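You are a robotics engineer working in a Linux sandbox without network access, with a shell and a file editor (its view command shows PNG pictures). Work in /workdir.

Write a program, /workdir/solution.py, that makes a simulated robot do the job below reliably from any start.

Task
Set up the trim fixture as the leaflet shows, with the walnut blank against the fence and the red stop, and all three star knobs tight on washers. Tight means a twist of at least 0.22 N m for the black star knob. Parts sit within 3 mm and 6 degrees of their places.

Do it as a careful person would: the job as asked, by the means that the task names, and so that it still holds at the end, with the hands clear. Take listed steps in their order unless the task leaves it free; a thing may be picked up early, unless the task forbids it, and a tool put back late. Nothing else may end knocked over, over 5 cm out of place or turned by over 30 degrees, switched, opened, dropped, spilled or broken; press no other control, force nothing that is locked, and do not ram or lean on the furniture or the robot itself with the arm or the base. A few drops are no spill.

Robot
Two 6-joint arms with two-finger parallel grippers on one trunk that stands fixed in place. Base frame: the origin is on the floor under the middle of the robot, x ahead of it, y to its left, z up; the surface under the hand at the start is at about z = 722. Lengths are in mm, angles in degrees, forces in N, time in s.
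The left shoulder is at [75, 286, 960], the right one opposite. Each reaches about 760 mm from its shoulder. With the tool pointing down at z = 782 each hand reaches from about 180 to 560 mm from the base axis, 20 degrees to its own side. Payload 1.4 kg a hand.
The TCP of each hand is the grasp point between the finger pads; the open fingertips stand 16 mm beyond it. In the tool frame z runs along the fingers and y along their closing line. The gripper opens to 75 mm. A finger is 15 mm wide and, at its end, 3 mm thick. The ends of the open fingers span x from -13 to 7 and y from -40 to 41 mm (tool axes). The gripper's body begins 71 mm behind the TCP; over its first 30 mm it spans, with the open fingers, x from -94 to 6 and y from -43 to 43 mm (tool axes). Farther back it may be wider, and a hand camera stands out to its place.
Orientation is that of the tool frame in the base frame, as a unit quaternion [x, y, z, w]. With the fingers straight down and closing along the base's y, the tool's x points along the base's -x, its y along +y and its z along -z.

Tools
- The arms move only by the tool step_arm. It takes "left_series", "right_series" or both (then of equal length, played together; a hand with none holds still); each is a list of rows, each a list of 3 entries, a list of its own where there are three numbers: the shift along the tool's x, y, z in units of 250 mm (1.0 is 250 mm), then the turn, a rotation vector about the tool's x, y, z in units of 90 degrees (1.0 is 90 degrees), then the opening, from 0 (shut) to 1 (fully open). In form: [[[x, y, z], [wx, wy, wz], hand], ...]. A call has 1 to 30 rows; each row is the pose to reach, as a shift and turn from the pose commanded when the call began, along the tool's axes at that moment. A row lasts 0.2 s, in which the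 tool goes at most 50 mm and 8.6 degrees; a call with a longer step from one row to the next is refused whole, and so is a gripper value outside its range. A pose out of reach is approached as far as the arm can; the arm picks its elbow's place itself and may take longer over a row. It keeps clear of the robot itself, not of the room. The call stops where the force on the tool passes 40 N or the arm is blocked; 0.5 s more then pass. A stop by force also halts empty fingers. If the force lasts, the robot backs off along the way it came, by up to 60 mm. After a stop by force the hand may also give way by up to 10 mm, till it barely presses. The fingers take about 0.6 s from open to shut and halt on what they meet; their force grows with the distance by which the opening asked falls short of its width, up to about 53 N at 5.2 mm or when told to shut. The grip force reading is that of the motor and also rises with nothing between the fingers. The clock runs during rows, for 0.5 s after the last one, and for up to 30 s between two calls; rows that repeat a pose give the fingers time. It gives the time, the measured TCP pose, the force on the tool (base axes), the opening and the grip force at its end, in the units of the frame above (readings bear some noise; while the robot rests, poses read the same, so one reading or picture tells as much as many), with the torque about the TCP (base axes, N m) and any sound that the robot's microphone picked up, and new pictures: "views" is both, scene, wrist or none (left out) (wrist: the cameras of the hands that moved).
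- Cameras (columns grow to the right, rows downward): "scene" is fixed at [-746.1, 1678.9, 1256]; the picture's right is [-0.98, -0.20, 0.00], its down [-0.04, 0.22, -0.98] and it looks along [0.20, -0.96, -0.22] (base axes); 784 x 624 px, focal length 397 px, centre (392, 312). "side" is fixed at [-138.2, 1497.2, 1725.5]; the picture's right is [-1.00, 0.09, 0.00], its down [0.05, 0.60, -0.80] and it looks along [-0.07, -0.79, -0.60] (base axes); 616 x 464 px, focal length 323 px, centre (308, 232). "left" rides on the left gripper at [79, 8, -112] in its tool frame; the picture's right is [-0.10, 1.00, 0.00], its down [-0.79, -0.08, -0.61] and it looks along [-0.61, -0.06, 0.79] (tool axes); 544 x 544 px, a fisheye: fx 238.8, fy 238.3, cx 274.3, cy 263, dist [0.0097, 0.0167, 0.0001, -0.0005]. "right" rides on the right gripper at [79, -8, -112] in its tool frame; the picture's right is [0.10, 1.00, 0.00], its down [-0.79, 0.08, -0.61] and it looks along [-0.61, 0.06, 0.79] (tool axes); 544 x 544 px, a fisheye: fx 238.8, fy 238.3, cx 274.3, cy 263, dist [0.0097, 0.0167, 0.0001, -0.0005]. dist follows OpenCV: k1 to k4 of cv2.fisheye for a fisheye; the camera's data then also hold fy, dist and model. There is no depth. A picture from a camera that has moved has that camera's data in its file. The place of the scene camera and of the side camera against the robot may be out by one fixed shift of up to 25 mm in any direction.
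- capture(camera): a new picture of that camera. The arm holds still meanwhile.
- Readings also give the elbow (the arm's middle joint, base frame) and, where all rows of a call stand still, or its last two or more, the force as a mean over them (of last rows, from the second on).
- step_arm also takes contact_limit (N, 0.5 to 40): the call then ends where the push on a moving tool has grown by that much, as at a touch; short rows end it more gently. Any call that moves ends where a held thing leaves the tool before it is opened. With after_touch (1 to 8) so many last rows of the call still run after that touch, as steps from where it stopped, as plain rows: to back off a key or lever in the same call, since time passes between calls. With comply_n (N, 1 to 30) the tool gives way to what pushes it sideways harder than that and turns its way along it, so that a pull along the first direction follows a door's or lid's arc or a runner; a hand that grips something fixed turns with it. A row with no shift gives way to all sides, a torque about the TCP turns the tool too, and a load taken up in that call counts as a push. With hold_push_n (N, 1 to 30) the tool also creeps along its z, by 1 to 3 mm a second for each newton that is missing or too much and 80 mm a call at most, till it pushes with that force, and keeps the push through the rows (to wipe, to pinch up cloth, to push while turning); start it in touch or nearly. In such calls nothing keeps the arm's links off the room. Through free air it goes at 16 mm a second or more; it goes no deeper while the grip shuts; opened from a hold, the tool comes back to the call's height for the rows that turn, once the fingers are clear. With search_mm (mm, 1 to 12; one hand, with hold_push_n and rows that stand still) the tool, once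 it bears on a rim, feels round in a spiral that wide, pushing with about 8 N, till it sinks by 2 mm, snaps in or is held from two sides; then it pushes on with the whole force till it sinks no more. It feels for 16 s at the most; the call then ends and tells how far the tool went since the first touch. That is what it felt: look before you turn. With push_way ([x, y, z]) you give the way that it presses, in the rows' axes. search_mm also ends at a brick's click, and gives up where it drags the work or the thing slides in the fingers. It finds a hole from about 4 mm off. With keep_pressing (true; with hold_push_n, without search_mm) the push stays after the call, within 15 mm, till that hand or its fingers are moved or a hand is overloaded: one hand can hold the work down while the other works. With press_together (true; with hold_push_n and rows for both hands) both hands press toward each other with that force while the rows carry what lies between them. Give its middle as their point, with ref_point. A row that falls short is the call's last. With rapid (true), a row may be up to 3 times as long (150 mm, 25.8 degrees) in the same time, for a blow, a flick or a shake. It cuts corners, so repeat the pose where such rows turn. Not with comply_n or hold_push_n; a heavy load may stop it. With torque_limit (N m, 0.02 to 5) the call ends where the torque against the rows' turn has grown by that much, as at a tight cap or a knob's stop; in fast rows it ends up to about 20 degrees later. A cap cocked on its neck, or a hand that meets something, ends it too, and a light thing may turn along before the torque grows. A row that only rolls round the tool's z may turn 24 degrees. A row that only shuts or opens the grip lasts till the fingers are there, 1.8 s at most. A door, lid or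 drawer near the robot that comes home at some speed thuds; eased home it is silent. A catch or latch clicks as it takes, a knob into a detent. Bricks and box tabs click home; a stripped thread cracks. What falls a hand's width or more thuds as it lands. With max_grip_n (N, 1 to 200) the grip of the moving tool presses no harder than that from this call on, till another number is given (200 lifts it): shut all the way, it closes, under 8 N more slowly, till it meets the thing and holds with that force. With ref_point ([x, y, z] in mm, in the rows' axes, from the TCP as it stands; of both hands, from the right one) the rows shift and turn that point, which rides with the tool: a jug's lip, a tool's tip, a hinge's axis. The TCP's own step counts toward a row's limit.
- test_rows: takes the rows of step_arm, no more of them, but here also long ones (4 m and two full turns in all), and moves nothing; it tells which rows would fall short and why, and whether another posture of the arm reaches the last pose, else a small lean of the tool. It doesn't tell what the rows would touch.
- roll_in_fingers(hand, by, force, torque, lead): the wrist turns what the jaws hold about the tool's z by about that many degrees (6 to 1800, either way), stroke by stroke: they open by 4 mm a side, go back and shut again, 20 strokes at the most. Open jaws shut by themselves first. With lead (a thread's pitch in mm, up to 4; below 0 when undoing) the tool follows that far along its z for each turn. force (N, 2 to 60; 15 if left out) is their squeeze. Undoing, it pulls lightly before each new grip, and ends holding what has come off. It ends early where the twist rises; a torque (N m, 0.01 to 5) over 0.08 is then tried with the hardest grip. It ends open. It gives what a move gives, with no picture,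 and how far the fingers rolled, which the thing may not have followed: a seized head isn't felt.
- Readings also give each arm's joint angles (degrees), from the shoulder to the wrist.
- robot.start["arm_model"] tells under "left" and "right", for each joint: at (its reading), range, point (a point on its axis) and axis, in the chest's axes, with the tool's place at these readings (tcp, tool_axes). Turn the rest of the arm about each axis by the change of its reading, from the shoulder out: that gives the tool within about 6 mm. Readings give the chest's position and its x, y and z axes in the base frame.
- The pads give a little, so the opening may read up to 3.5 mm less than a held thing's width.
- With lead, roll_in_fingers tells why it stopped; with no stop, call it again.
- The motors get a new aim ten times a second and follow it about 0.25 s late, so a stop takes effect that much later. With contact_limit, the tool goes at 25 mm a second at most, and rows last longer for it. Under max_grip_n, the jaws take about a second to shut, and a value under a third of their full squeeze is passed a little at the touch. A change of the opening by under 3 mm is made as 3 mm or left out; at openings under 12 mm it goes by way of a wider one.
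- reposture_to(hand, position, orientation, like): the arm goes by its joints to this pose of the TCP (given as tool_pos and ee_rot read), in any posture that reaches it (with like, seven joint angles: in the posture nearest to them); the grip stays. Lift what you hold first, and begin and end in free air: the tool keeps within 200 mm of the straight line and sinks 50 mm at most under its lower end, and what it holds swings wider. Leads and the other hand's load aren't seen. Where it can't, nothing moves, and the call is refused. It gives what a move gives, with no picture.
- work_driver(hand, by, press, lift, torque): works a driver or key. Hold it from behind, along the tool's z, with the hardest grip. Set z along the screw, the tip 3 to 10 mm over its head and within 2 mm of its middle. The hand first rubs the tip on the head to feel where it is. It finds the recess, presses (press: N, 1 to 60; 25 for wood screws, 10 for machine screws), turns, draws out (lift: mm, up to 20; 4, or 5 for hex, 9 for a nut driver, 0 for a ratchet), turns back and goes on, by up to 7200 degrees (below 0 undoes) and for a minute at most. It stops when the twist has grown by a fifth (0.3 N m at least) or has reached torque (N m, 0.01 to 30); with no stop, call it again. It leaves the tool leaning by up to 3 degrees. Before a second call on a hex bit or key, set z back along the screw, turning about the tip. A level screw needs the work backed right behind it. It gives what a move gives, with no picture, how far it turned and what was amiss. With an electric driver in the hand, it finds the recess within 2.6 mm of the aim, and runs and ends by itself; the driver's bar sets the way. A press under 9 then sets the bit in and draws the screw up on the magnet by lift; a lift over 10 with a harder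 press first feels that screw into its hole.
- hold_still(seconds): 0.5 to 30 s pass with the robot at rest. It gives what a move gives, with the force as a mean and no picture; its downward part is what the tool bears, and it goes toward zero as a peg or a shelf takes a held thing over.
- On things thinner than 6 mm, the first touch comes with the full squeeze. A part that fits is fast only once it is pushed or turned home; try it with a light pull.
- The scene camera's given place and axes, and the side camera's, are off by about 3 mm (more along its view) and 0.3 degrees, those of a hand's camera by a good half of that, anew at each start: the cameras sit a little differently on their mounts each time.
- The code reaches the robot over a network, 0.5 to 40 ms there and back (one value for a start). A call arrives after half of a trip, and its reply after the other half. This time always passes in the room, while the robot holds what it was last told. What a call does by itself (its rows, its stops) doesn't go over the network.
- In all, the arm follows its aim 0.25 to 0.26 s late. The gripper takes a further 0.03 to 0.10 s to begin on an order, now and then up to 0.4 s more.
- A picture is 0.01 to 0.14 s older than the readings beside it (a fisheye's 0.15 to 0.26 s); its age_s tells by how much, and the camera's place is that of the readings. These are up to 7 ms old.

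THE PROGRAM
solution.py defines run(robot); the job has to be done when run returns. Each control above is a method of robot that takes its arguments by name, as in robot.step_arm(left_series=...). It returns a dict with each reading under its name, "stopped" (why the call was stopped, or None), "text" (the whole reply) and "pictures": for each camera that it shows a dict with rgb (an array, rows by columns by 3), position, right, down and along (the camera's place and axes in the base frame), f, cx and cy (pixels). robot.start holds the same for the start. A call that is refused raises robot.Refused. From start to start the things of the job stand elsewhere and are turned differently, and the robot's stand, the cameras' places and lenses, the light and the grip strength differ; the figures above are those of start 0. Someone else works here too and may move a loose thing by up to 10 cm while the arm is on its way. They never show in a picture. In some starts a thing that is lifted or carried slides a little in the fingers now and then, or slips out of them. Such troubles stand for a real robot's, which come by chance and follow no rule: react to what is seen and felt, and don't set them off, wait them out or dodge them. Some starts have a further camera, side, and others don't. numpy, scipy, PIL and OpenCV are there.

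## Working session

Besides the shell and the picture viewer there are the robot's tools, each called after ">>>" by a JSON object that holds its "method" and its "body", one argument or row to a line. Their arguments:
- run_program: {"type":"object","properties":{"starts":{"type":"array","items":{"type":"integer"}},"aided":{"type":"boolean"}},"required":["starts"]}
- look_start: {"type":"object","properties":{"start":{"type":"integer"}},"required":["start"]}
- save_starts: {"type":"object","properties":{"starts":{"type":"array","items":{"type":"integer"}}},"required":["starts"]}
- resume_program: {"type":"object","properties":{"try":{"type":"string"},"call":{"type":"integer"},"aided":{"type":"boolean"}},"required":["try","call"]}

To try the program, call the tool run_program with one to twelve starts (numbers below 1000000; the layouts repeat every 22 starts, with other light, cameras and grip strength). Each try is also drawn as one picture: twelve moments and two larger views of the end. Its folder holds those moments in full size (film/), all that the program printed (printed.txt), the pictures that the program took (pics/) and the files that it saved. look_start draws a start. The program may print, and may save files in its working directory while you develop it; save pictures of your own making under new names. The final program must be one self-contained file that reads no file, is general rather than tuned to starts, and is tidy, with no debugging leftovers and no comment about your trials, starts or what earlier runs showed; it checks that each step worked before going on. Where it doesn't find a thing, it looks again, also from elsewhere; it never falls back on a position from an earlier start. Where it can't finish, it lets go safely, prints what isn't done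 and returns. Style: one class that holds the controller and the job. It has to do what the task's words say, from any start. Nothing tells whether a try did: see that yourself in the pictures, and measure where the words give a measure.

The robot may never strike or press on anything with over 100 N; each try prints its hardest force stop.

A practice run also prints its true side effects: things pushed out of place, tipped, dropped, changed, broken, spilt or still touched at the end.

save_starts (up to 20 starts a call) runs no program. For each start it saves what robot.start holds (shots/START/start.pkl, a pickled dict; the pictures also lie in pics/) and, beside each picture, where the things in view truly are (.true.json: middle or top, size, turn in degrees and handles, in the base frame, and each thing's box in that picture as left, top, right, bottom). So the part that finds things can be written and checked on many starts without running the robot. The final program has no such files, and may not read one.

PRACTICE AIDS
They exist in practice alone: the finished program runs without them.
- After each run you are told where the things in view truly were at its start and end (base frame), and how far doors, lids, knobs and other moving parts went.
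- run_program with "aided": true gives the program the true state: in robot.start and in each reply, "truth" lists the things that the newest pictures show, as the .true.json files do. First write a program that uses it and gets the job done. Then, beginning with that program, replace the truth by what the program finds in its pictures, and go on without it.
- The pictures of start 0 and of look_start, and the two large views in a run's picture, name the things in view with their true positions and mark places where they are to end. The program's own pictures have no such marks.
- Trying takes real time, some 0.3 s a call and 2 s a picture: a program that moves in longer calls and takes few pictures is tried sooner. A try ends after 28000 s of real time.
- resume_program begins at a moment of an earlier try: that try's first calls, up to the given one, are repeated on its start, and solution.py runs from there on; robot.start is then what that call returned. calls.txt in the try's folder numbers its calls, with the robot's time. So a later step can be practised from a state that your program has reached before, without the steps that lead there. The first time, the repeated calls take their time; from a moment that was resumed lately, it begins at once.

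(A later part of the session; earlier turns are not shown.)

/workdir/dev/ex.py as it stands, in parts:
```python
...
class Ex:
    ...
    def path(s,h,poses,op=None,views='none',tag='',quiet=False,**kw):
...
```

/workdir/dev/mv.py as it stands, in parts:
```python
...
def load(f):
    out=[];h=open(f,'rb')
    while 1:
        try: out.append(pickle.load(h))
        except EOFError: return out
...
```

>>> {"method": "run_program", "body": {
  "starts": [1070,1056,1057,1059,1061,1062,1064,1065,1068,1073,1075,1076]
}}

```text
start 1070: the program ran to its end; ended at 2328 s after 1101 calls; force stops 0; side effects: none; picture: runs/033_start1070/film.png
truly, at the start (base frame, mm): brass dowel pin middle [460.0, -183.0, 759.0], turned -90.0 degrees; brass dowel pin middle [460.0, -227.0, 759.0], turned -90.0 degrees; beech fence bar middle [545.0, 345.0, 749.0], turned 0.0 degrees; red stop block middle [652.0, 124.0, 742.0], turned -71.0 degrees; walnut edging blank middle [545.0, 405.0, 744.0], turned 0.0 degrees; yellow featherboard middle [501.0, 533.0, 742.0], turned -105.0 degrees; thick steel washer middle [460.0, -122.0, 743.0], turned -90.0 degrees; thick steel washer middle [515.0, -122.0, 743.0], turned -90.0 degrees; thick steel washer middle [570.0, -122.0, 743.0], turned -90.0 degrees; black star knob middle [366.0, -54.0, 737.0], turned -138.0 degrees; black star knob middle [510.0, -195.0, 746.0], turned 57.0 degrees; black star knob middle [629.0, -239.0, 746.0], turned -25.0 degrees
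truly, at the end (base frame, mm): brass dowel pin middle [558.0, 241.0, 764.0], turned -55.0 degrees; brass dowel pin middle [558.0, 41.0, 764.0], turned -79.0 degrees; beech fence bar middle [557.0, 141.0, 766.0], turned 90.0 degrees; red stop block middle [507.0, 29.0, 759.0], turned -90.0 degrees; walnut edging blank middle [536.0, 161.0, 761.0], turned -90.0 degrees; yellow featherboard middle [501.0, 176.0, 759.0], turned -90.0 degrees; thick steel washer middle [486.0, 221.0, 768.0], turned -76.0 degrees; thick steel washer middle [485.0, 130.0, 768.0], turned -75.0 degrees; thick steel washer middle [494.0, 28.0, 768.0], turned -63.0 degrees; black star knob middle [486.0, 221.0, 782.0], turned -130.0 degrees; black star knob middle [486.0, 131.0, 782.0], turned 144.0 degrees; black star knob middle [494.0, 29.0, 782.0], turned -41.0 degrees; studded fixture plate middle [510.0, 141.0, 759.0], turned -90.0 degrees
Trying again, since the arm does not reach far enough with the fence.
Trying again, since the arm does not reach far enough with the fence.
The trim fixture is set up.

start 1056: the program ran to its end; ended at 2242 s after 1065 calls; force stops 0; side effects: none; picture: runs/033_start1056/film.png
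truly, at the start (base frame, mm): brass dowel pin middle [460.0, -183.0, 759.0], turned -90.0 degrees; brass dowel pin middle [460.0, -227.0, 759.0], turned -90.0 degrees; beech fence bar middle [545.0, 345.0, 749.0], turned 0.0 degrees; red stop block middle [631.0, -106.0, 742.0], turned -156.0 degrees; walnut edging blank middle [600.0, 418.0, 744.0], turned -178.0 degrees; yellow featherboard middle [592.0, 501.0, 742.0], turned -158.0 degrees; thick steel washer middle [460.0, -122.0, 743.0], turned -90.0 degrees; thick steel washer middle [515.0, -122.0, 743.0], turned -90.0 degrees; thick steel washer middle [570.0, -122.0, 743.0], turned -90.0 degrees; black star knob middle [443.0, -48.0, 746.0], turned -74.0 degrees; black star knob middle [530.0, -195.0, 746.0], turned 0.0 degrees; black star knob middle [558.0, -314.0, 734.0], turned -119.0 degrees; studded fixture plate middle [510.0, 140.0, 759.0], turned -90.0 degrees; fixture parts board middle [545.0, 140.0, 735.0], turned -90.0 degrees
truly, at the end (base frame, mm): brass dowel pin middle [557.0, 40.0, 764.0], turned -76.0 degrees; beech fence bar middle [557.0, 141.0, 766.0], turned -90.0 degrees; red stop block middle [506.0, 28.0, 759.0], turned -90.0 degrees; walnut edging blank middle [536.0, 160.0, 761.0], turned 90.0 degrees; yellow featherboard middle [499.0, 175.0, 759.0], turned -90.0 degrees; thick steel washer middle [485.0, 220.0, 768.0], turned -76.0 degrees; thick steel washer middle [485.0, 130.0, 768.0], turned -75.0 degrees; thick steel washer middle [493.0, 28.0, 768.0], turned -75.0 degrees; black star knob middle [486.0, 220.0, 782.0], turned -75.0 degrees; black star knob middle [485.0, 130.0, 782.0], turned 91.0 degrees; black star knob middle [493.0, 28.0, 782.0], turned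 154.0 degrees; studded fixture plate middle [509.0, 140.0, 759.0], turned -90.0 degrees
Trying again, since the featherboard is no longer where it was.
Trying again, since the knob is no longer where it was.
The trim fixture is set up.

start 1057: the program ran to its end; ended at 2113 s after 1016 calls; force stops 0; side effects: none; picture: runs/033_start1057/film.png
truly, at the start (base frame, mm): brass dowel pin middle [460.0, -183.0, 759.0], turned -90.0 degrees; brass dowel pin middle [460.0, -227.0, 759.0], turned -90.0 degrees; beech fence bar middle [545.0, 345.0, 749.0], turned 0.0 degrees; red stop block middle [654.0, 36.0, 742.0], turned -144.0 degrees; walnut edging blank middle [545.0, 405.0, 744.0], turned 0.0 degrees; yellow featherboard middle [584.0, 504.0, 742.0], turned -165.0 degrees; thick steel washer middle [460.0, -122.0, 743.0], turned -90.0 degrees; thick steel washer middle [515.0, -122.0, 743.0], turned -90.0 degrees; thick steel washer middle [570.0, -122.0, 743.0], turned -90.0 degrees; black star knob middle [412.0, -77.0, 746.0], turned -177.0 degrees; black star knob middle [579.0, -179.0, 746.0], turned 58.0 degrees; black star knob middle [644.0, -277.0, 737.0], turned 152.0 degrees; studded fixture plate middle [510.0, 140.0, 759.0], turned -90.0 degrees; fixture parts board middle [545.0, 140.0, 735.0], turned -90.0 degrees
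truly, at the end (base frame, mm): brass dowel pin middle [558.0, 240.0, 764.0], turned -59.0 degrees; brass dowel pin middle [558.0, 40.0, 764.0], turned -59.0 degrees; beech fence bar middle [557.0, 141.0, 766.0], turned -90.0 degrees; red stop block middle [507.0, 28.0, 759.0], turned -91.0 degrees; walnut edging blank middle [536.0, 160.0, 761.0], turned -90.0 degrees; yellow featherboard middle [500.0, 174.0, 759.0], turned -90.0 degrees; thick steel washer middle [485.0, 221.0, 768.0], turned -75.0 degrees; thick steel washer middle [485.0, 131.0, 768.0], turned -90.0 degrees; thick steel washer middle [493.0, 28.0, 768.0], turned -76.0 degrees; black star knob middle [486.0, 220.0, 782.0], turned -130.0 degrees; black star knob middle [486.0, 130.0, 782.0], turned 155.0 degrees; black star knob middle [494.0, 28.0, 782.0], turned -104.0 degrees; studded fixture plate middle [510.0, 140.0, 759.0], turned -90.0 degrees; fixture parts board middle [545.0, 140.0, 735.0], turned -90.0 degrees
The trim fixture is set up.

start 1059: the program ran to its end; ended at 2420 s after 1196 calls; force stops 0; side effects: none; picture: runs/033_start1059/film.png
truly, at the start (base frame, mm): brass dowel pin middle [460.0, -183.0, 759.0], turned -90.0 degrees; brass dowel pin middle [460.0, -227.0, 759.0], turned -90.0 degrees; beech fence bar middle [545.0, 345.0, 749.0], turned 0.0 degrees; red stop block middle [658.0, 142.0, 742.0], turned 87.0 degrees; walnut edging blank middle [590.0, 398.0, 744.0], turned -3.0 degrees; yellow featherboard middle [626.0, 514.0, 742.0], turned -107.0 degrees; thick steel washer middle [460.0, -122.0, 743.0], turned -90.0 degrees; thick steel washer middle [515.0, -122.0, 743.0], turned -90.0 degrees; thick steel washer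 middle [570.0, -122.0, 743.0], turned -90.0 degrees; black star knob middle [370.0, -90.0, 737.0], turned 34.0 degrees; black star knob middle [579.0, -271.0, 735.0], turned 163.0 degrees; black star knob middle [605.0, -195.0, 746.0], turned 0.0 degrees
truly, at the end (base frame, mm): brass dowel pin middle [558.0, 240.0, 764.0], turned -44.0 degrees; brass dowel pin middle [557.0, 40.0, 764.0], turned -57.0 degrees; beech fence bar middle [557.0, 140.0, 766.0], turned -90.0 degrees; red stop block middle [506.0, 29.0, 759.0], turned -90.0 degrees; walnut edging blank middle [536.0, 161.0, 761.0], turned -90.0 degrees; yellow featherboard middle [500.0, 175.0, 759.0], turned -90.0 degrees; thick steel washer middle [485.0, 221.0, 768.0], turned -76.0 degrees; thick steel washer middle [486.0, 130.0, 768.0], turned -62.0 degrees; thick steel washer middle [494.0, 28.0, 768.0], turned -76.0 degrees; black star knob middle [494.0, 28.0, 782.0], turned -32.0 degrees; black star knob middle [486.0, 220.0, 782.0], turned -85.0 degrees; black star knob middle [486.0, 130.0, 782.0], turned 84.0 degrees; studded fixture plate middle [510.0, 140.0, 759.0], turned -90.0 degrees
The trim fixture is set up.

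start 1061: the program ran to its end; ended at 2392 s after 1190 calls; force stops 0; side effects: none; picture: runs/033_start1061/film.png
truly, at the start (base frame, mm): brass dowel pin middle [460.0, -283.0, 759.0], turned -90.0 degrees; brass dowel pin middle [460.0, -327.0, 759.0], turned -90.0 degrees; beech fence bar middle [545.0, 245.0, 749.0], turned 0.0 degrees; red stop block middle [606.0, -156.0, 742.0], turned 84.0 degrees; walnut edging blank middle [545.0, 305.0, 744.0], turned 0.0 degrees; yellow featherboard middle [630.0, 413.0, 742.0], turned -59.0 degrees; thick steel washer middle [460.0, -222.0, 743.0], turned -90.0 degrees; thick steel washer middle [515.0, -222.0, 743.0], turned -90.0 degrees; thick steel washer middle [570.0, -222.0, 743.0], turned -90.0 degrees; black star knob middle [365.0, -151.0, 739.0], turned 80.0 degrees; black star knob middle [532.0, -315.0, 746.0], turned -86.0 degrees; black star knob middle [642.0, -278.0, 746.0], turned 6.0 degrees; studded fixture plate middle [510.0, 40.0, 759.0], turned -90.0 degrees; fixture parts board middle [545.0, 40.0, 735.0], turned -90.0 degrees
truly, at the end (base frame, mm): brass dowel pin middle [558.0, -60.0, 764.0], turned -60.0 degrees; beech fence bar middle [557.0, 40.0, 766.0], turned 90.0 degrees; red stop block middle [506.0, -72.0, 759.0], turned -90.0 degrees; walnut edging blank middle [536.0, 60.0, 761.0], turned -90.0 degrees; yellow featherboard middle [500.0, 75.0, 759.0], turned -90.0 degrees; thick steel washer middle [485.0, 120.0, 768.0], turned -64.0 degrees; thick steel washer middle [485.0, 30.0, 768.0], turned -76.0 degrees; thick steel washer middle [493.0, -73.0, 768.0], turned -77.0 degrees; black star knob middle [486.0, 120.0, 782.0], turned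 31.0 degrees; black star knob middle [486.0, 30.0, 782.0], turned -32.0 degrees; black star knob middle [494.0, -72.0, 782.0], turned 28.0 degrees
Trying again, since the left arm was stopped: stopped in row 9 (left hand): the held thing left the tool; the commanded pose is now the measured one.
The trim fixture is set up.

start 1062: the program ran to its end; ended at 2152 s after 1039 calls; force stops 0; side effects: none; picture: runs/033_start1062/film.png
truly, at the start (base frame, mm): brass dowel pin middle [460.0, -83.0, 759.0], turned -90.0 degrees; brass dowel pin middle [460.0, -127.0, 759.0], turned -90.0 degrees; beech fence bar middle [545.0, 445.0, 749.0], turned 0.0 degrees; red stop block middle [621.0, 218.0, 742.0], turned 0.0 degrees; walnut edging blank middle [545.0, 505.0, 744.0], turned 0.0 degrees; yellow featherboard middle [598.0, 618.0, 742.0], turned 75.0 degrees; thick steel washer middle [460.0, -22.0, 743.0], turned -90.0 degrees; thick steel washer middle [515.0, -22.0, 743.0], turned -90.0 degrees; thick steel washer middle [570.0, -22.0, 743.0], turned -90.0 degrees; black star knob middle [390.0, 32.0, 746.0], turned -84.0 degrees; black star knob middle [514.0, -146.0, 746.0], turned -154.0 degrees; black star knob middle [618.0, -116.0, 746.0], turned 124.0 degrees; studded fixture plate middle [510.0, 240.0, 759.0], turned -90.0 degrees; fixture parts board middle [545.0, 240.0, 735.0], turned -90.0 degrees
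truly, at the end (base frame, mm): brass dowel pin middle [559.0, 341.0, 764.0], turned -46.0 degrees; brass dowel pin middle [558.0, 141.0, 764.0], turned -59.0 degrees; beech fence bar middle [559.0, 241.0, 766.0], turned -90.0 degrees; red stop block middle [507.0, 127.0, 759.0], turned -93.0 degrees; walnut edging blank middle [538.0, 258.0, 761.0], turned -90.0 degrees; yellow featherboard middle [500.0, 275.0, 759.0], turned -90.0 degrees; thick steel washer middle [486.0, 321.0, 768.0], turned 60.0 degrees; thick steel washer middle [486.0, 231.0, 768.0], turned -75.0 degrees; thick steel washer middle [493.0, 128.0, 768.0], turned -75.0 degrees; black star knob middle [487.0, 321.0, 782.0], turned -55.0 degrees; black star knob middle [494.0, 128.0, 782.0], turned -71.0 degrees; black star knob middle [486.0, 231.0, 782.0], turned -172.0 degrees; studded fixture plate middle [510.0, 240.0, 759.0], turned -90.0 degrees; fixture parts board middle [545.0, 240.0, 735.0], turned -90.0 degrees
The trim fixture is set up.

start 1064: the program ran to its end; ended at 2202 s after 1077 calls; force stops 0; side effects: none; picture: runs/033_start1064/film.png
truly, at the start (base frame, mm): brass dowel pin middle [460.0, -183.0, 759.0], turned -90.0 degrees; brass dowel pin middle [460.0, -227.0, 759.0], turned -90.0 degrees; beech fence bar middle [545.0, 345.0, 749.0], turned 0.0 degrees; red stop block middle [655.0, 4.0, 742.0], turned 142.0 degrees; walnut edging blank middle [545.0, 405.0, 744.0], turned 0.0 degrees; yellow featherboard middle [605.0, 546.0, 741.0], turned 48.0 degrees; thick steel washer middle [460.0, -122.0, 743.0], turned -90.0 degrees; thick steel washer middle [515.0, -122.0, 743.0], turned -90.0 degrees; black star knob middle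 [372.0, -69.0, 735.0], turned -25.0 degrees; black star knob middle [510.0, -236.0, 746.0], turned 60.0 degrees; black star knob middle [596.0, -243.0, 746.0], turned -169.0 degrees; studded fixture plate middle [510.0, 140.0, 759.0], turned -90.0 degrees; fixture parts board middle [545.0, 140.0, 735.0], turned -90.0 degrees
truly, at the end (base frame, mm): brass dowel pin middle [558.0, 240.0, 764.0], turned -48.0 degrees; brass dowel pin middle [558.0, 40.0, 764.0], turned -76.0 degrees; beech fence bar middle [557.0, 141.0, 766.0], turned 90.0 degrees; red stop block middle [506.0, 27.0, 759.0], turned -92.0 degrees; walnut edging blank middle [536.0, 159.0, 761.0], turned -90.0 degrees; yellow featherboard middle [501.0, 175.0, 759.0], turned -90.0 degrees; thick steel washer middle [486.0, 221.0, 768.0], turned -76.0 degrees; thick steel washer middle [485.0, 130.0, 768.0], turned -61.0 degrees; thick steel washer middle [494.0, 28.0, 768.0], turned -79.0 degrees; black star knob middle [486.0, 220.0, 782.0], turned -15.0 degrees; black star knob middle [486.0, 130.0, 782.0], turned 164.0 degrees; black star knob middle [494.0, 28.0, 782.0], turned -153.0 degrees; studded fixture plate middle [510.0, 140.0, 759.0], turned -90.0 degrees
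The trim fixture is set up.

start 1065: the program ran to its end; ended at 2230 s after 1072 calls; force stops 0; side effects: none; picture: runs/033_start1065/film.png
truly, at the start (base frame, mm): brass dowel pin middle [460.0, -133.0, 759.0], turned -90.0 degrees; brass dowel pin middle [460.0, -177.0, 759.0], turned -90.0 degrees; beech fence bar middle [545.0, 395.0, 749.0], turned 0.0 degrees; red stop block middle [678.0, -9.0, 742.0], turned -16.0 degrees; walnut edging blank middle [545.0, 455.0, 744.0], turned 0.0 degrees; yellow featherboard middle [640.0, 524.0, 742.0], turned -176.0 degrees; thick steel washer middle [460.0, -72.0, 743.0], turned -90.0 degrees; thick steel washer middle [515.0, -72.0, 743.0], turned -90.0 degrees; thick steel washer middle [570.0, -72.0, 743.0], turned -90.0 degrees; black star knob middle [394.0, -44.0, 746.0], turned -88.0 degrees; black star knob middle [551.0, -204.0, 746.0], turned -44.0 degrees; black star knob middle [638.0, -88.0, 746.0], turned -24.0 degrees; studded fixture plate middle [510.0, 190.0, 759.0], turned -90.0 degrees; fixture parts board middle [545.0, 190.0, 735.0], turned -90.0 degrees
truly, at the end (base frame, mm): brass dowel pin middle [558.0, 290.0, 764.0], turned -45.0 degrees; brass dowel pin middle [558.0, 90.0, 764.0], turned -59.0 degrees; beech fence bar middle [557.0, 190.0, 766.0], turned -90.0 degrees; red stop block middle [507.0, 78.0, 759.0], turned -90.0 degrees; walnut edging blank middle [536.0, 210.0, 761.0], turned -90.0 degrees; yellow featherboard middle [501.0, 225.0, 759.0], turned -90.0 degrees; thick steel washer middle [486.0, 270.0, 768.0], turned -60.0 degrees; thick steel washer middle [486.0, 180.0, 768.0], turned -76.0 degrees; thick steel washer middle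 [494.0, 78.0, 768.0], turned -75.0 degrees; black star knob middle [486.0, 270.0, 782.0], turned -72.0 degrees; black star knob middle [494.0, 78.0, 782.0], turned -14.0 degrees; black star knob middle [486.0, 180.0, 782.0], turned 44.0 degrees; studded fixture plate middle [510.0, 190.0, 759.0], turned -90.0 degrees; fixture parts board middle [545.0, 190.0, 735.0], turned -90.0 degrees
Trying again, since the blank is no longer where it was.
The trim fixture is set up.

start 1068: the program ran to its end; ended at 2144 s after 1038 calls; force stops 0; side effects: none; picture: runs/033_start1068/film.png
truly, at the start (base frame, mm): brass dowel pin middle [460.0, -183.0, 759.0], turned -90.0 degrees; brass dowel pin middle [460.0, -227.0, 759.0], turned -90.0 degrees; beech fence bar middle [545.0, 345.0, 749.0], turned 0.0 degrees; red stop block middle [644.0, -69.0, 742.0], turned -8.0 degrees; walnut edging blank middle [610.0, 393.0, 744.0], turned -178.0 degrees; yellow featherboard middle [492.0, 544.0, 741.0], turned 99.0 degrees; thick steel washer middle [460.0, -122.0, 743.0], turned -90.0 degrees; thick steel washer middle [515.0, -122.0, 743.0], turned -90.0 degrees; thick steel washer middle [570.0, -122.0, 743.0], turned -90.0 degrees; black star knob middle [470.0, -65.0, 746.0], turned 0.0 degrees; black star knob middle [516.0, -247.0, 746.0], turned -72.0 degrees; black star knob middle [566.0, -190.0, 746.0], turned -4.0 degrees; studded fixture plate middle [510.0, 140.0, 759.0], turned -90.0 degrees; fixture parts board middle [545.0, 140.0, 735.0], turned -90.0 degrees
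truly, at the end (base frame, mm): brass dowel pin middle [557.0, 40.0, 764.0], turned -76.0 degrees; beech fence bar middle [557.0, 140.0, 766.0], turned -90.0 degrees; red stop block middle [506.0, 28.0, 759.0], turned -90.0 degrees; walnut edging blank middle [536.0, 160.0, 761.0], turned 90.0 degrees; yellow featherboard middle [500.0, 175.0, 759.0], turned -90.0 degrees; thick steel washer middle [485.0, 220.0, 768.0], turned -77.0 degrees; thick steel washer middle [484.0, 130.0, 768.0], turned -75.0 degrees; thick steel washer middle [493.0, 28.0, 768.0], turned -29.0 degrees; black star knob middle [485.0, 220.0, 782.0], turned 50.0 degrees; black star knob middle [493.0, 28.0, 782.0], turned -26.0 degrees; black star knob middle [485.0, 130.0, 782.0], turned 32.0 degrees; studded fixture plate middle [509.0, 140.0, 759.0], turned -90.0 degrees; fixture parts board middle [545.0, 140.0, 735.0], turned -90.0 degrees
Trying again, since the washer is no longer where it was.
The trim fixture is set up.

start 1073: the program ran to its end; ended at 2248 s after 1129 calls; force stops 0; side effects: none; picture: runs/033_start1073/film.png
truly, at the start (base frame, mm): brass dowel pin middle [460.0, -83.0, 759.0], turned -90.0 degrees; brass dowel pin middle [460.0, -127.0, 759.0], turned -90.0 degrees; beech fence bar middle [545.0, 445.0, 749.0], turned 0.0 degrees; red stop block middle [688.0, -31.0, 742.0], turned 118.0 degrees; walnut edging blank middle [545.0, 505.0, 744.0], turned 0.0 degrees; yellow featherboard middle [473.0, 613.0, 742.0], turned -139.0 degrees; thick steel washer middle [460.0, -22.0, 743.0], turned -90.0 degrees; thick steel washer middle [515.0, -22.0, 743.0], turned -90.0 degrees; thick steel washer middle [570.0, -22.0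, 743.0], turned -90.0 degrees; black star knob middle [362.0, -3.0, 734.0], turned 30.0 degrees; black star knob middle [507.0, -147.0, 746.0], turned 66.0 degrees; black star knob middle [620.0, -117.0, 746.0], turned -59.0 degrees; studded fixture plate middle [510.0, 240.0, 759.0], turned -90.0 degrees; fixture parts board middle [545.0, 240.0, 735.0], turned -90.0 degrees
truly, at the end (base frame, mm): brass dowel pin middle [558.0, 340.0, 764.0], turned -41.0 degrees; brass dowel pin middle [558.0, 140.0, 764.0], turned -62.0 degrees; beech fence bar middle [558.0, 241.0, 766.0], turned -90.0 degrees; red stop block middle [506.0, 127.0, 759.0], turned -91.0 degrees; walnut edging blank middle [537.0, 259.0, 761.0], turned -90.0 degrees; yellow featherboard middle [500.0, 276.0, 759.0], turned -90.0 degrees; thick steel washer middle [486.0, 320.0, 768.0], turned 60.0 degrees; thick steel washer middle [494.0, 129.0, 768.0], turned -91.0 degrees; thick steel washer middle [485.0, 230.0, 768.0], turned -75.0 degrees; black star knob middle [486.0, 320.0, 782.0], turned 59.0 degrees; black star knob middle [486.0, 230.0, 782.0], turned 170.0 degrees; black star knob middle [494.0, 128.0, 782.0], turned 30.0 degrees; studded fixture plate middle [510.0, 240.0, 759.0], turned -90.0 degrees; fixture parts board middle [545.0, 240.0, 735.0], turned -90.0 degrees
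Trying again, since the knob is no longer where it was.
The trim fixture is set up.

start 1075: the program ran to its end; ended at 2028 s after 971 calls; force stops 0; side effects: none; picture: runs/033_start1075/film.png
truly, at the start (base frame, mm): brass dowel pin middle [460.0, -133.0, 759.0], turned -90.0 degrees; brass dowel pin middle [460.0, -177.0, 759.0], turned -90.0 degrees; beech fence bar middle [542.0, 380.0, 749.0], turned 2.0 degrees; red stop block middle [663.0, 129.0, 742.0], turned -36.0 degrees; walnut edging blank middle [545.0, 455.0, 744.0], turned 0.0 degrees; yellow featherboard middle [578.0, 599.0, 740.0], turned 172.0 degrees; thick steel washer middle [460.0, -72.0, 743.0], turned -90.0 degrees; thick steel washer middle [515.0, -72.0, 743.0], turned -90.0 degrees; thick steel washer middle [570.0, -72.0, 743.0], turned -90.0 degrees; black star knob middle [421.0, -7.0, 746.0], turned -12.0 degrees; black star knob middle [551.0, -170.0, 746.0], turned 61.0 degrees; black star knob middle [638.0, -104.0, 746.0], turned -25.0 degrees; studded fixture plate middle [510.0, 190.0, 759.0], turned -90.0 degrees; fixture parts board middle [545.0, 190.0, 735.0], turned -90.0 degrees
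truly, at the end (base frame, mm): brass dowel pin middle [557.0, 90.0, 764.0], turned -60.0 degrees; beech fence bar middle [557.0, 191.0, 766.0], turned -90.0 degrees; red stop block middle [507.0, 78.0, 759.0], turned -90.0 degrees; walnut edging blank middle [536.0, 210.0, 761.0], turned -90.0 degrees; yellow featherboard middle [500.0, 225.0, 759.0], turned -90.0 degrees; thick steel washer middle [485.0, 270.0, 768.0], turned -61.0 degrees; thick steel washer middle [485.0, 180.0, 768.0], turned -75.0 degrees; thick steel washer middle [493.0, 78.0, 768.0], turned -75.0 degrees; black star knob middle [486.0, 270.0, 782.0], turned 1.0 degrees; black star knob middle [494.0, 78.0, 782.0], turned 105.0 degrees; black star knob middle [486.0, 180.0, 782.0], turned 45.0 degrees; studded fixture plate middle [510.0, 190.0, 759.0], turned -90.0 degrees; fixture parts board middle [545.0, 190.0, 735.0], turned -90.0 degrees
The trim fixture is set up.

start 1076: the program ran to its end; ended at 2129 s after 1035 calls; force stops 0; side effects: none; picture: runs/033_start1076/film.png
truly, at the start (base frame, mm): brass dowel pin middle [460.0, -183.0, 759.0], turned -90.0 degrees; brass dowel pin middle [460.0, -227.0, 759.0], turned -90.0 degrees; beech fence bar middle [545.0, 345.0, 749.0], turned 0.0 degrees; red stop block middle [637.0, -48.0, 742.0], turned 52.0 degrees; walnut edging blank middle [502.0, 387.0, 744.0], turned 176.0 degrees; yellow featherboard middle [547.0, 548.0, 741.0], turned -59.0 degrees; thick steel washer middle [460.0, -122.0, 743.0], turned -90.0 degrees; black star knob middle [394.0, -99.0, 746.0], turned 33.0 degrees; black star knob middle [536.0, -282.0, 739.0], turned 141.0 degrees; black star knob middle [578.0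, -195.0, 746.0], turned 68.0 degrees; studded fixture plate middle [510.0, 140.0, 759.0], turned -90.0 degrees; fixture parts board middle [545.0, 140.0, 735.0], turned -90.0 degrees
truly, at the end (base frame, mm): brass dowel pin middle [557.0, 239.0, 764.0], turned -60.0 degrees; brass dowel pin middle [557.0, 39.0, 764.0], turned -77.0 degrees; beech fence bar middle [556.0, 139.0, 766.0], turned -90.0 degrees; red stop block middle [506.0, 28.0, 759.0], turned -90.0 degrees; walnut edging blank middle [535.0, 160.0, 761.0], turned 90.0 degrees; yellow featherboard middle [499.0, 175.0, 759.0], turned -90.0 degrees; thick steel washer middle [485.0, 220.0, 768.0], turned -87.0 degrees; thick steel washer middle [485.0, 129.0, 768.0], turned -102.0 degrees; thick steel washer middle [493.0, 27.0, 768.0], turned -76.0 degrees; black star knob middle [485.0, 220.0, 782.0], turned 51.0 degrees; black star knob middle [493.0, 28.0, 782.0], turned 89.0 degrees; black star knob middle [485.0, 130.0, 782.0], turned 134.0 degrees; studded fixture plate middle [509.0, 140.0, 759.0], turned -90.0 degrees; fixture parts board middle [545.0, 140.0, 735.0], turned -90.0 degrees
Trying again, since the left arm was stopped: stopped in row 11 (left hand): the held thing left the tool; the commanded pose is now the measured one.
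The trim fixture is set up.
```

```bash
cd /workdir && ls runs/033_start1056 runs/033_start1056/film && tail -30 runs/033_start1056/calls.txt && cat runs/033_start1056/printed.txt
```

```text
runs/033_start1056:
calls.txt
film
film.png
pics
printed.txt
solution.py

runs/033_start1056/film:
00_0s.png
01_83s.png
02_146s.png
03_235s.png
04_371s.png
05_521s.png
06_805s.png
07_1051s.png
08_1294s.png
09_1594s.png
10_1866s.png
11_2242s.png
1036 2190.1 s step_arm
1037 2192.2 s step_arm
1038 2194.0 s step_arm
1039 2194.7 s step_arm
1040 2198.5 s step_arm
1041 2199.9 s step_arm
1042 2202.2 s step_arm
1043 2204.3 s step_arm
1044 2206.5 s step_arm
1045 2208.6 s step_arm
1046 2210.8 s step_arm
1047 2212.9 s step_arm
1048 2215.1 s step_arm
1049 2217.2 s step_arm
1050 2219.3 s step_arm
1051 2221.5 s step_arm
1052 2223.6 s step_arm
1053 2225.8 s step_arm
1054 2227.5 s step_arm
1055 2230.1 s step_arm
1056 2230.9 s step_arm
1057 2231.7 s reposture_to
1058 2232.8 s hold_still
1059 2233.5 s reposture_to
1060 2234.5 s hold_still
1061 2238.9 s step_arm
1062 2239.7 s reposture_to
1063 2240.7 s hold_still
1064 2241.4 s reposture_to
1065 2242.4 s hold_still
Trying again, since the featherboard is no longer where it was.
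Trying again, since the knob is no longer where it was.
The trim fixture is set up.
```

View /workdir/runs/033_start1056/film.png

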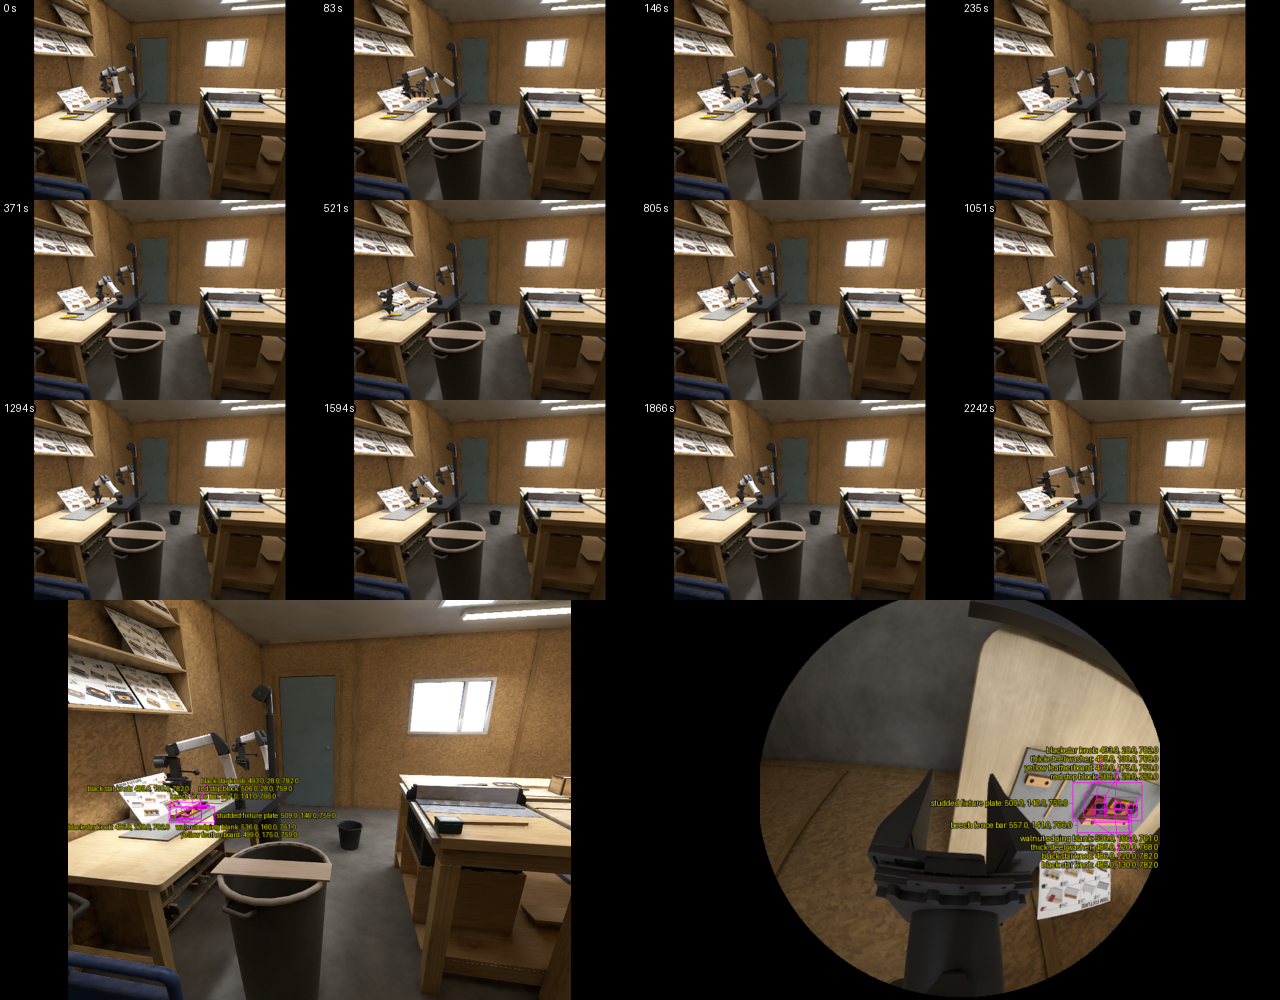

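```bash
cd /workdir && cat dev/pm.py; for s in 1056 1061 1068 1075; do ls runs/033_start$s/pics | grep png | tail -5 | tr '\n' ' '; echo; done; grep -n "def work" -A75 solution.py | tail -120
```

```text
import sys,glob,cv2,numpy as np
# pm.py RUN n n n ... [px=] [cols=] [crop=] : montage of a run's own pictures
o=dict(a.split('=') for a in sys.argv[2:] if '=' in a); px=int(o.get('px',300)); cols=int(o.get('cols',5)); cr=int(o.get('crop',90)); ims=[]
for n in [a for a in sys.argv[2:] if '=' not in a]:
    f=glob.glob('/workdir/runs/%s/pics/%03d_*.png'%(sys.argv[1],int(n)))[0]; im=cv2.imread(f)[cr-30:544-cr-30,cr:544-cr]
    im=cv2.resize(im,(px,px),interpolation=cv2.INTER_AREA); cv2.putText(im,n,(3,16),0,0.55,(0,0,255),2); ims.append(im)
while len(ims)%cols: ims.append(ims[0]*0)
cv2.imwrite('/tmp/a.png',np.vstack([np.hstack(ims[i:i+cols]) for i in range(0,len(ims),cols)]))
956_left.png 959_left.png 964_left.png 970_left.png 991_left.png 
976_right.png 978_right.png 980_right.png 984_right.png 990_right.png 
940_right.png 944_right.png 951_left.png 974_left.png 993_left.png 
950_left.png 956_left.png 962_left.png 977_left.png 993_left.png 
1775:    def work(self):
1776-        steps = [(kind, seat) for kind in SEATS for seat in SEATS[kind]]
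1777-        try:
1778-            self.attempt(self.survey)
1779-            self.attempt(self.make_handy, 'stop')
1780-            while steps:
1781-                kind, seat = steps[0]
1782-                if kind == 'blank':
1783-                    self.attempt(self.fit_blank, seat)
1784-                elif kind == 'knob':
1785-                    self.attempt(self.tighten, self.attempt(self.fit, kind, seat), seat)
1786-                else:
1787-                    self.attempt(self.fit, kind, seat)
1788-                steps.pop(0)
1789-            print('The trim fixture is set up.')
1790-        except Mishap as mishap:
1791-            print(f'Gave up, since {mishap}. Not done: {", ".join(kind for kind, _ in steps)}.')
1792-        for arm in self.arms:
1793-            try:
1794-                self.attempt(self.park, arm)
1795-            except Mishap:
1796-                print(f'The {arm.name} hand could not be taken clear.')
1797-
1798-
1799-def run(robot):
1800-    TrimFixture(robot).work()
```

```bash
cd /workdir && python3 - <<'E'
import glob,cv2,numpy as np,os
rows=[]
for s in (1056,1061,1068,1075):
    fs=sorted(glob.glob(f'runs/033_start{s}/pics/*_left.png')+glob.glob(f'runs/033_start{s}/pics/*_right.png'),key=lambda f:int(os.path.basename(f).split('_')[0]))
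    print(s,len(fs),os.path.basename(fs[-1]))
    ims=[]
    for f in fs[-1:]:
        im=cv2.imread(f); im=cv2.resize(im[20:460,52:492],(660,660),interpolation=cv2.INTER_CUBIC); cv2.putText(im,f'{s} {os.path.basename(f)}',(3,16),0,0.55,(0,0,255),2); ims.append(im)
    rows+=ims
cv2.imwrite('/tmp/a.png',np.vstack([np.hstack(rows[:2]),np.hstack(rows[2:])]))
E
grep -n "def tighten" -A50 solution.py
```

```text
1056 205 1119_left.png
1061 209 1247_right.png
1068 200 1091_left.png
1075 189 1025_left.png
1748:    def tighten(self, knob, seat):
1749-        arm = self.screw_down(knob, seat)
1750-        self.check_seat(knob, frame(seat[:3, 3], knob.pose[:3, :3]), [self.look(arm)])
1751-
1752-    def recover(self):
1753-        """Puts back what a hand still holds after a mishap, takes the hands up and renews their aims."""
1754-        for arm in self.arms:
1755-            if arm.held and arm.width > arm.held_width - 5:
1756-                self.rise(arm, 35)
1757-                self.set_aside(arm, arm.origin)
1758-            if arm.held or arm.opening == 0:
1759-                self.let_go(arm)
1760-            if self.tool(arm)[2, 3] < 70:
1761-                self.rise(arm, 45)
1762-            self.take_aim(arm, arm.joints)
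1763-
1764-    def attempt(self, step, *arguments):
1765-        """Does a step, and after a mishap does it again."""
1766-        for retries in range(9):
1767-            self.retries = retries
1768-            try:
1769-                self.recover()
1770-                return step(*arguments)
1771-            except (Mishap, self.robot.Refused, ValueError, cv2.error) as mishap:
1772-                print(f'Trying again, since {mishap}.')
1773-        raise Mishap('it went wrong too often')
1774-
1775-    def work(self):
1776-        steps = [(kind, seat) for kind in SEATS for seat in SEATS[kind]]
1777-        try:
1778-            self.attempt(self.survey)
1779-            self.attempt(self.make_handy, 'stop')
1780-            while steps:
1781-                kind, seat = steps[0]
1782-                if kind == 'blank':
1783-                    self.attempt(self.fit_blank, seat)
1784-                elif kind == 'knob':
1785-                    self.attempt(self.tighten, self.attempt(self.fit, kind, seat), seat)
1786-                else:
1787-                    self.attempt(self.fit, kind, seat)
1788-                steps.pop(0)
1789-            print('The trim fixture is set up.')
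1790-        except Mishap as mishap:
1791-            print(f'Gave up, since {mishap}. Not done: {", ".join(kind for kind, _ in steps)}.')
1792-        for arm in self.arms:
1793-            try:
1794-                self.attempt(self.park, arm)
1795-            except Mishap:
1796-                print(f'The {arm.name} hand could not be taken clear.')
1797-
1798-
```

View /tmp/a.png

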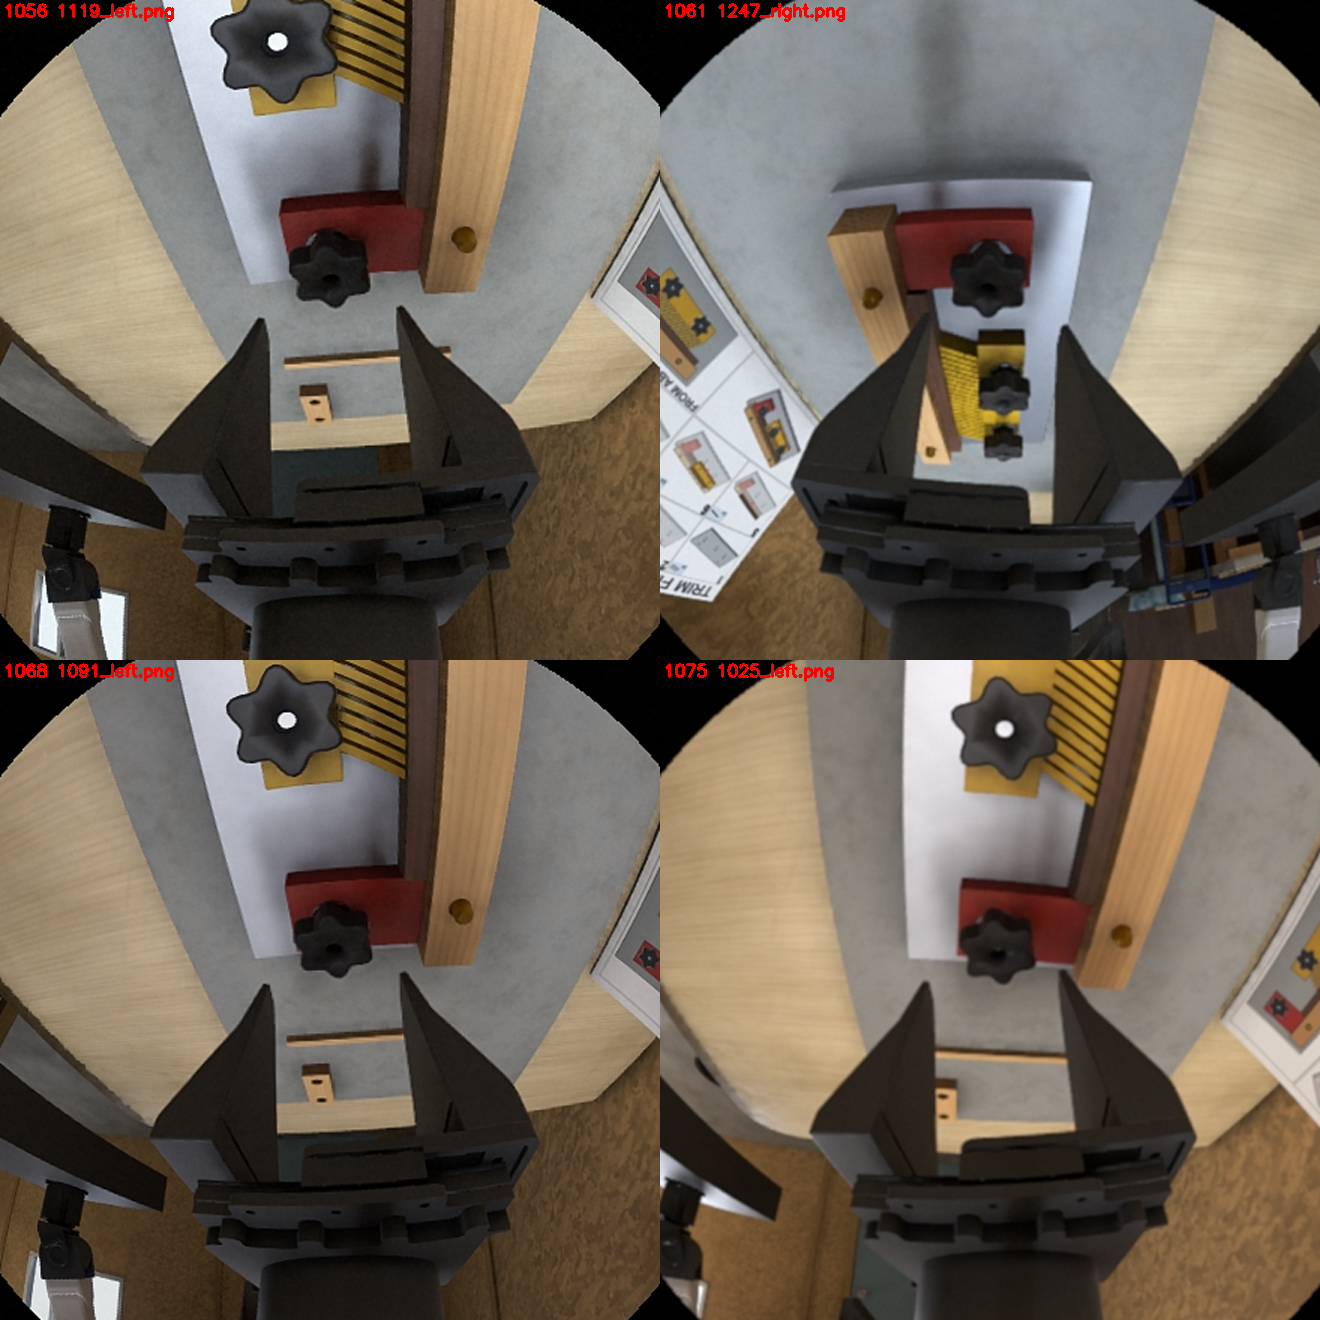

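```bash
cd /workdir && python3 - <<'E'
import glob,cv2,numpy as np,os,json
rows=[]
for s in (1056,1068,1075):
    fs=sorted(glob.glob(f'runs/033_start{s}/pics/*_left.png')+glob.glob(f'runs/033_start{s}/pics/*_right.png'),key=lambda f:int(os.path.basename(f).split('_')[0]))
    Y0=190 if s==1075 else 140
    good=[]
    for f in fs[-45:]:
        c=json.load(open(f[:-4]+'.json'))
        d=np.array([558,Y0+100,789.])-c['position']; d/=np.linalg.norm(d)
        v=np.array([d@c['right'],d@c['down'],d@c['along']]); th=np.arccos(v[2])
        uv=np.array([272,265])+239*th*v[:2]/np.linalg.norm(v[:2])
        if th<0.9 and uv[1]<230: good.append(f)
    print(s,[os.path.basename(g) for g in good])
    for f in good[-2:]:
        im=cv2.imread(f); im=cv2.resize(im[10:400,52:492],(440,390),interpolation=cv2.INTER_CUBIC); cv2.putText(im,f'{s} {os.path.basename(f)}',(3,16),0,0.55,(0,0,255),2); rows.append(im)
while len(rows)<6: rows.append(rows[0]*0)
cv2.imwrite('/tmp/a.png',np.vstack([np.hstack(rows[0::2]),np.hstack(rows[1::2])]))
E
grep -n "def screw_down" -B45 -A50 solution.py
```

```text
1056 []
1068 ['741_left.png']
1075 ['700_left.png']
1515-                before, after = (np.linalg.norm(bases - at[:2, 3], axis=1).min() for at in (part.pose, pose))
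1516-                if after < max(before - 8, 450):
1517-                    cost = (self.station(pose @ equals, grips, grounds).cost + grips.costs).min()
1518-                    step_down = self.height_at(ground, pose[:3, 3]) < level - 2
1519-                    choices.append((min(cost, 12) + max(after, 450) / 30 + 3 * step_down, shift))
1520-
1521-        def awkwardness(spots):
1522-            overhang = self.height_at(ground, spots) < level - 2
1523-            return 2 * overhang + (np.linalg.norm((spots - part.pose[:3, 3])[:, :2], axis=1) / 45) ** 2
1524-
1525-        ways = (self.way_to_press(part, shift, awkwardness) for _, shift in sorted(choices, key=lambda pair: pair[0]))
1526-        return next(filter(None, ways), None)
1527-
1528-    # Knobs
1529-
1530-    def swing(self, arm, tool, axis, start, end, speed):
1531-        poses = swung(tool, axis, np.linspace(start * Z, end * Z, 2 + int(abs(end - start) / 12))[1:])
1532-        joints, room = self.inverse(arm, poses)
1533-        self.follow(arm, (joints[room >= 0] if room.max() >= 0 else [arm.joints], speed))
1534-
1535-    def start_thread(self, arm, seat):
1536-        """Gives the knob that has just dropped over its stud a first turn before the hand leaves it."""
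1537-        knob = arm.held
1538-        tool = self.tool_for(arm, frame((*seat[:2, 3], knob.pose[2, 3] - 1), seat[:3, :3]))
1539-        self.swing(arm, tool, seat[:3, 3], 0, -60, 30)
1540-        self.let_go(arm, 8)
1541-        knob.pose = raised(seat, FITS['knob'][1])
1542-
1543-    def way_to_screw(self, knob):
1544-        """The arm, the grip on the knob's flats and the widest swing with which it can be turned."""
1545-        grips = self.grips('knob')
1546-        tools = frame(knob.pose[:3, 3]) @ grips.poses
1547-        usable = (grips.widths < 37) & (tools[:, 2, 2] < -0.75) & (tools[:, 1, 1] > 0)
1548-        ways = []
1549-        for sweep in (120, 60):
1550-            angles = np.arange(-30, 151, 15)[:, None] - np.linspace(0, sweep, 5)
1551-            paths = swung(tools[usable, None, None], knob.pose[:3, 3], angles[..., None] * Z).reshape(-1, 5, 4, 4)
1552-            way = self.easiest(paths, 54, np.repeat(grips.costs[usable], len(angles)) + 3 * (sweep < 120), [knob])
1553-            if way:
1554-                way.sweep = sweep
1555-                ways.append(way)
1556-        if not ways:
1557-            raise Mishap('neither hand can turn the knob')
1558-        return min(ways, key=lambda way: way.cost)
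1559-
1560:    def screw_down(self, knob, seat):
1561-        """Turns a knob stroke by stroke, in small steps near its seat, until its twist shows it tight."""
1562-        way = self.way_to_screw(knob)
1563-        arm, axis = way.arm, seat[:3, 3]
1564-        grip = frame(-knob.pose[2, 3] * Z) @ way.path[0]
1565-        facing = np.degrees(np.arctan2(-grip[0, 1], grip[1, 1]))
1566-        arm.opening = 54.0
1567-        self.go_over(arm, way.path[0], 30)
1568-        angle, unseen, stalled = None, np.inf, 0
1569-        for _ in range(60):
1570-            if unseen > 3 or knob.pose[2, 3] < seat[2, 3] + 1.6:
1571-                expected = knob.pose[2, 3]
1572-                self.see_knob(knob, seat, self.look(arm))
1573-                stalled += unseen < 5 and knob.pose[2, 3] > expected + 0.8
1574-                unseen = 0
1575-            tool = raised(grip, knob.pose[2, 3])
1576-            start = (np.degrees(np.arctan2(knob.pose[1, 0], knob.pose[0, 0])) - facing + 52) % 60 - 52
1577-            if angle is None:
1578-                self.reach_down(arm, swung(tool, axis, start * Z), 1.5)
1579-            else:
1580-                self.swing(arm, tool, axis, angle, start, 50)
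1581-                self.settle(arm, swung(tool, axis, start * Z), 2, 2)
1582-            self.grip(arm, 0, 30)
1583-            if not 31 < arm.width < 42:
1584-                raise Mishap('the jaws missed the knob')
1585-            careful = stalled or knob.pose[2, 3] < seat[2, 3] + 1.1
1586-            steps = np.linspace(start, -way.sweep, 2 + int((start + way.sweep) / (11 if careful else 125)))
1587-            for before, angle in zip(steps, steps[1:]):
1588-                self.swing(arm, tool, axis, before, angle, 40)
1589-                twist = self.reply[arm.name + '_torque'][2]
1590-                if twist > TIGHT:
1591-                    break
1592-            self.grip(arm, 54)
1593-            knob.pose = raised(swung(knob.pose, axis, (angle - start) * Z), (angle - start) / 360 * PITCH)
1594-            unseen += 1
1595-            if twist > TIGHT and careful:
1596-                self.rise(arm, 45)
1597-                return arm
1598-            if twist > TIGHT:
1599-                unseen, stalled = np.inf, stalled + 1
1600-            if stalled > 3:
1601-                break
1602-        raise Mishap('the knob does not come tight')
1603-
1604-    def see_knob(self, knob, seat, view):
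1605-        """Measures how high a knob stands on its stud and how it is turned."""
1606-        start, fits = knob.pose, []
1607-        for angle in (0, -20, 20):
1608-            knob.pose = swung(start, seat[:3, 3], angle * Z)
1609-            fit = self.refine(knob, [view], self.pose_doubt(knob, 0.3, 1.2, 0.3, 6))
1610-            fits.append((self.likeness(knob, [view], fit), knob.pose))
```

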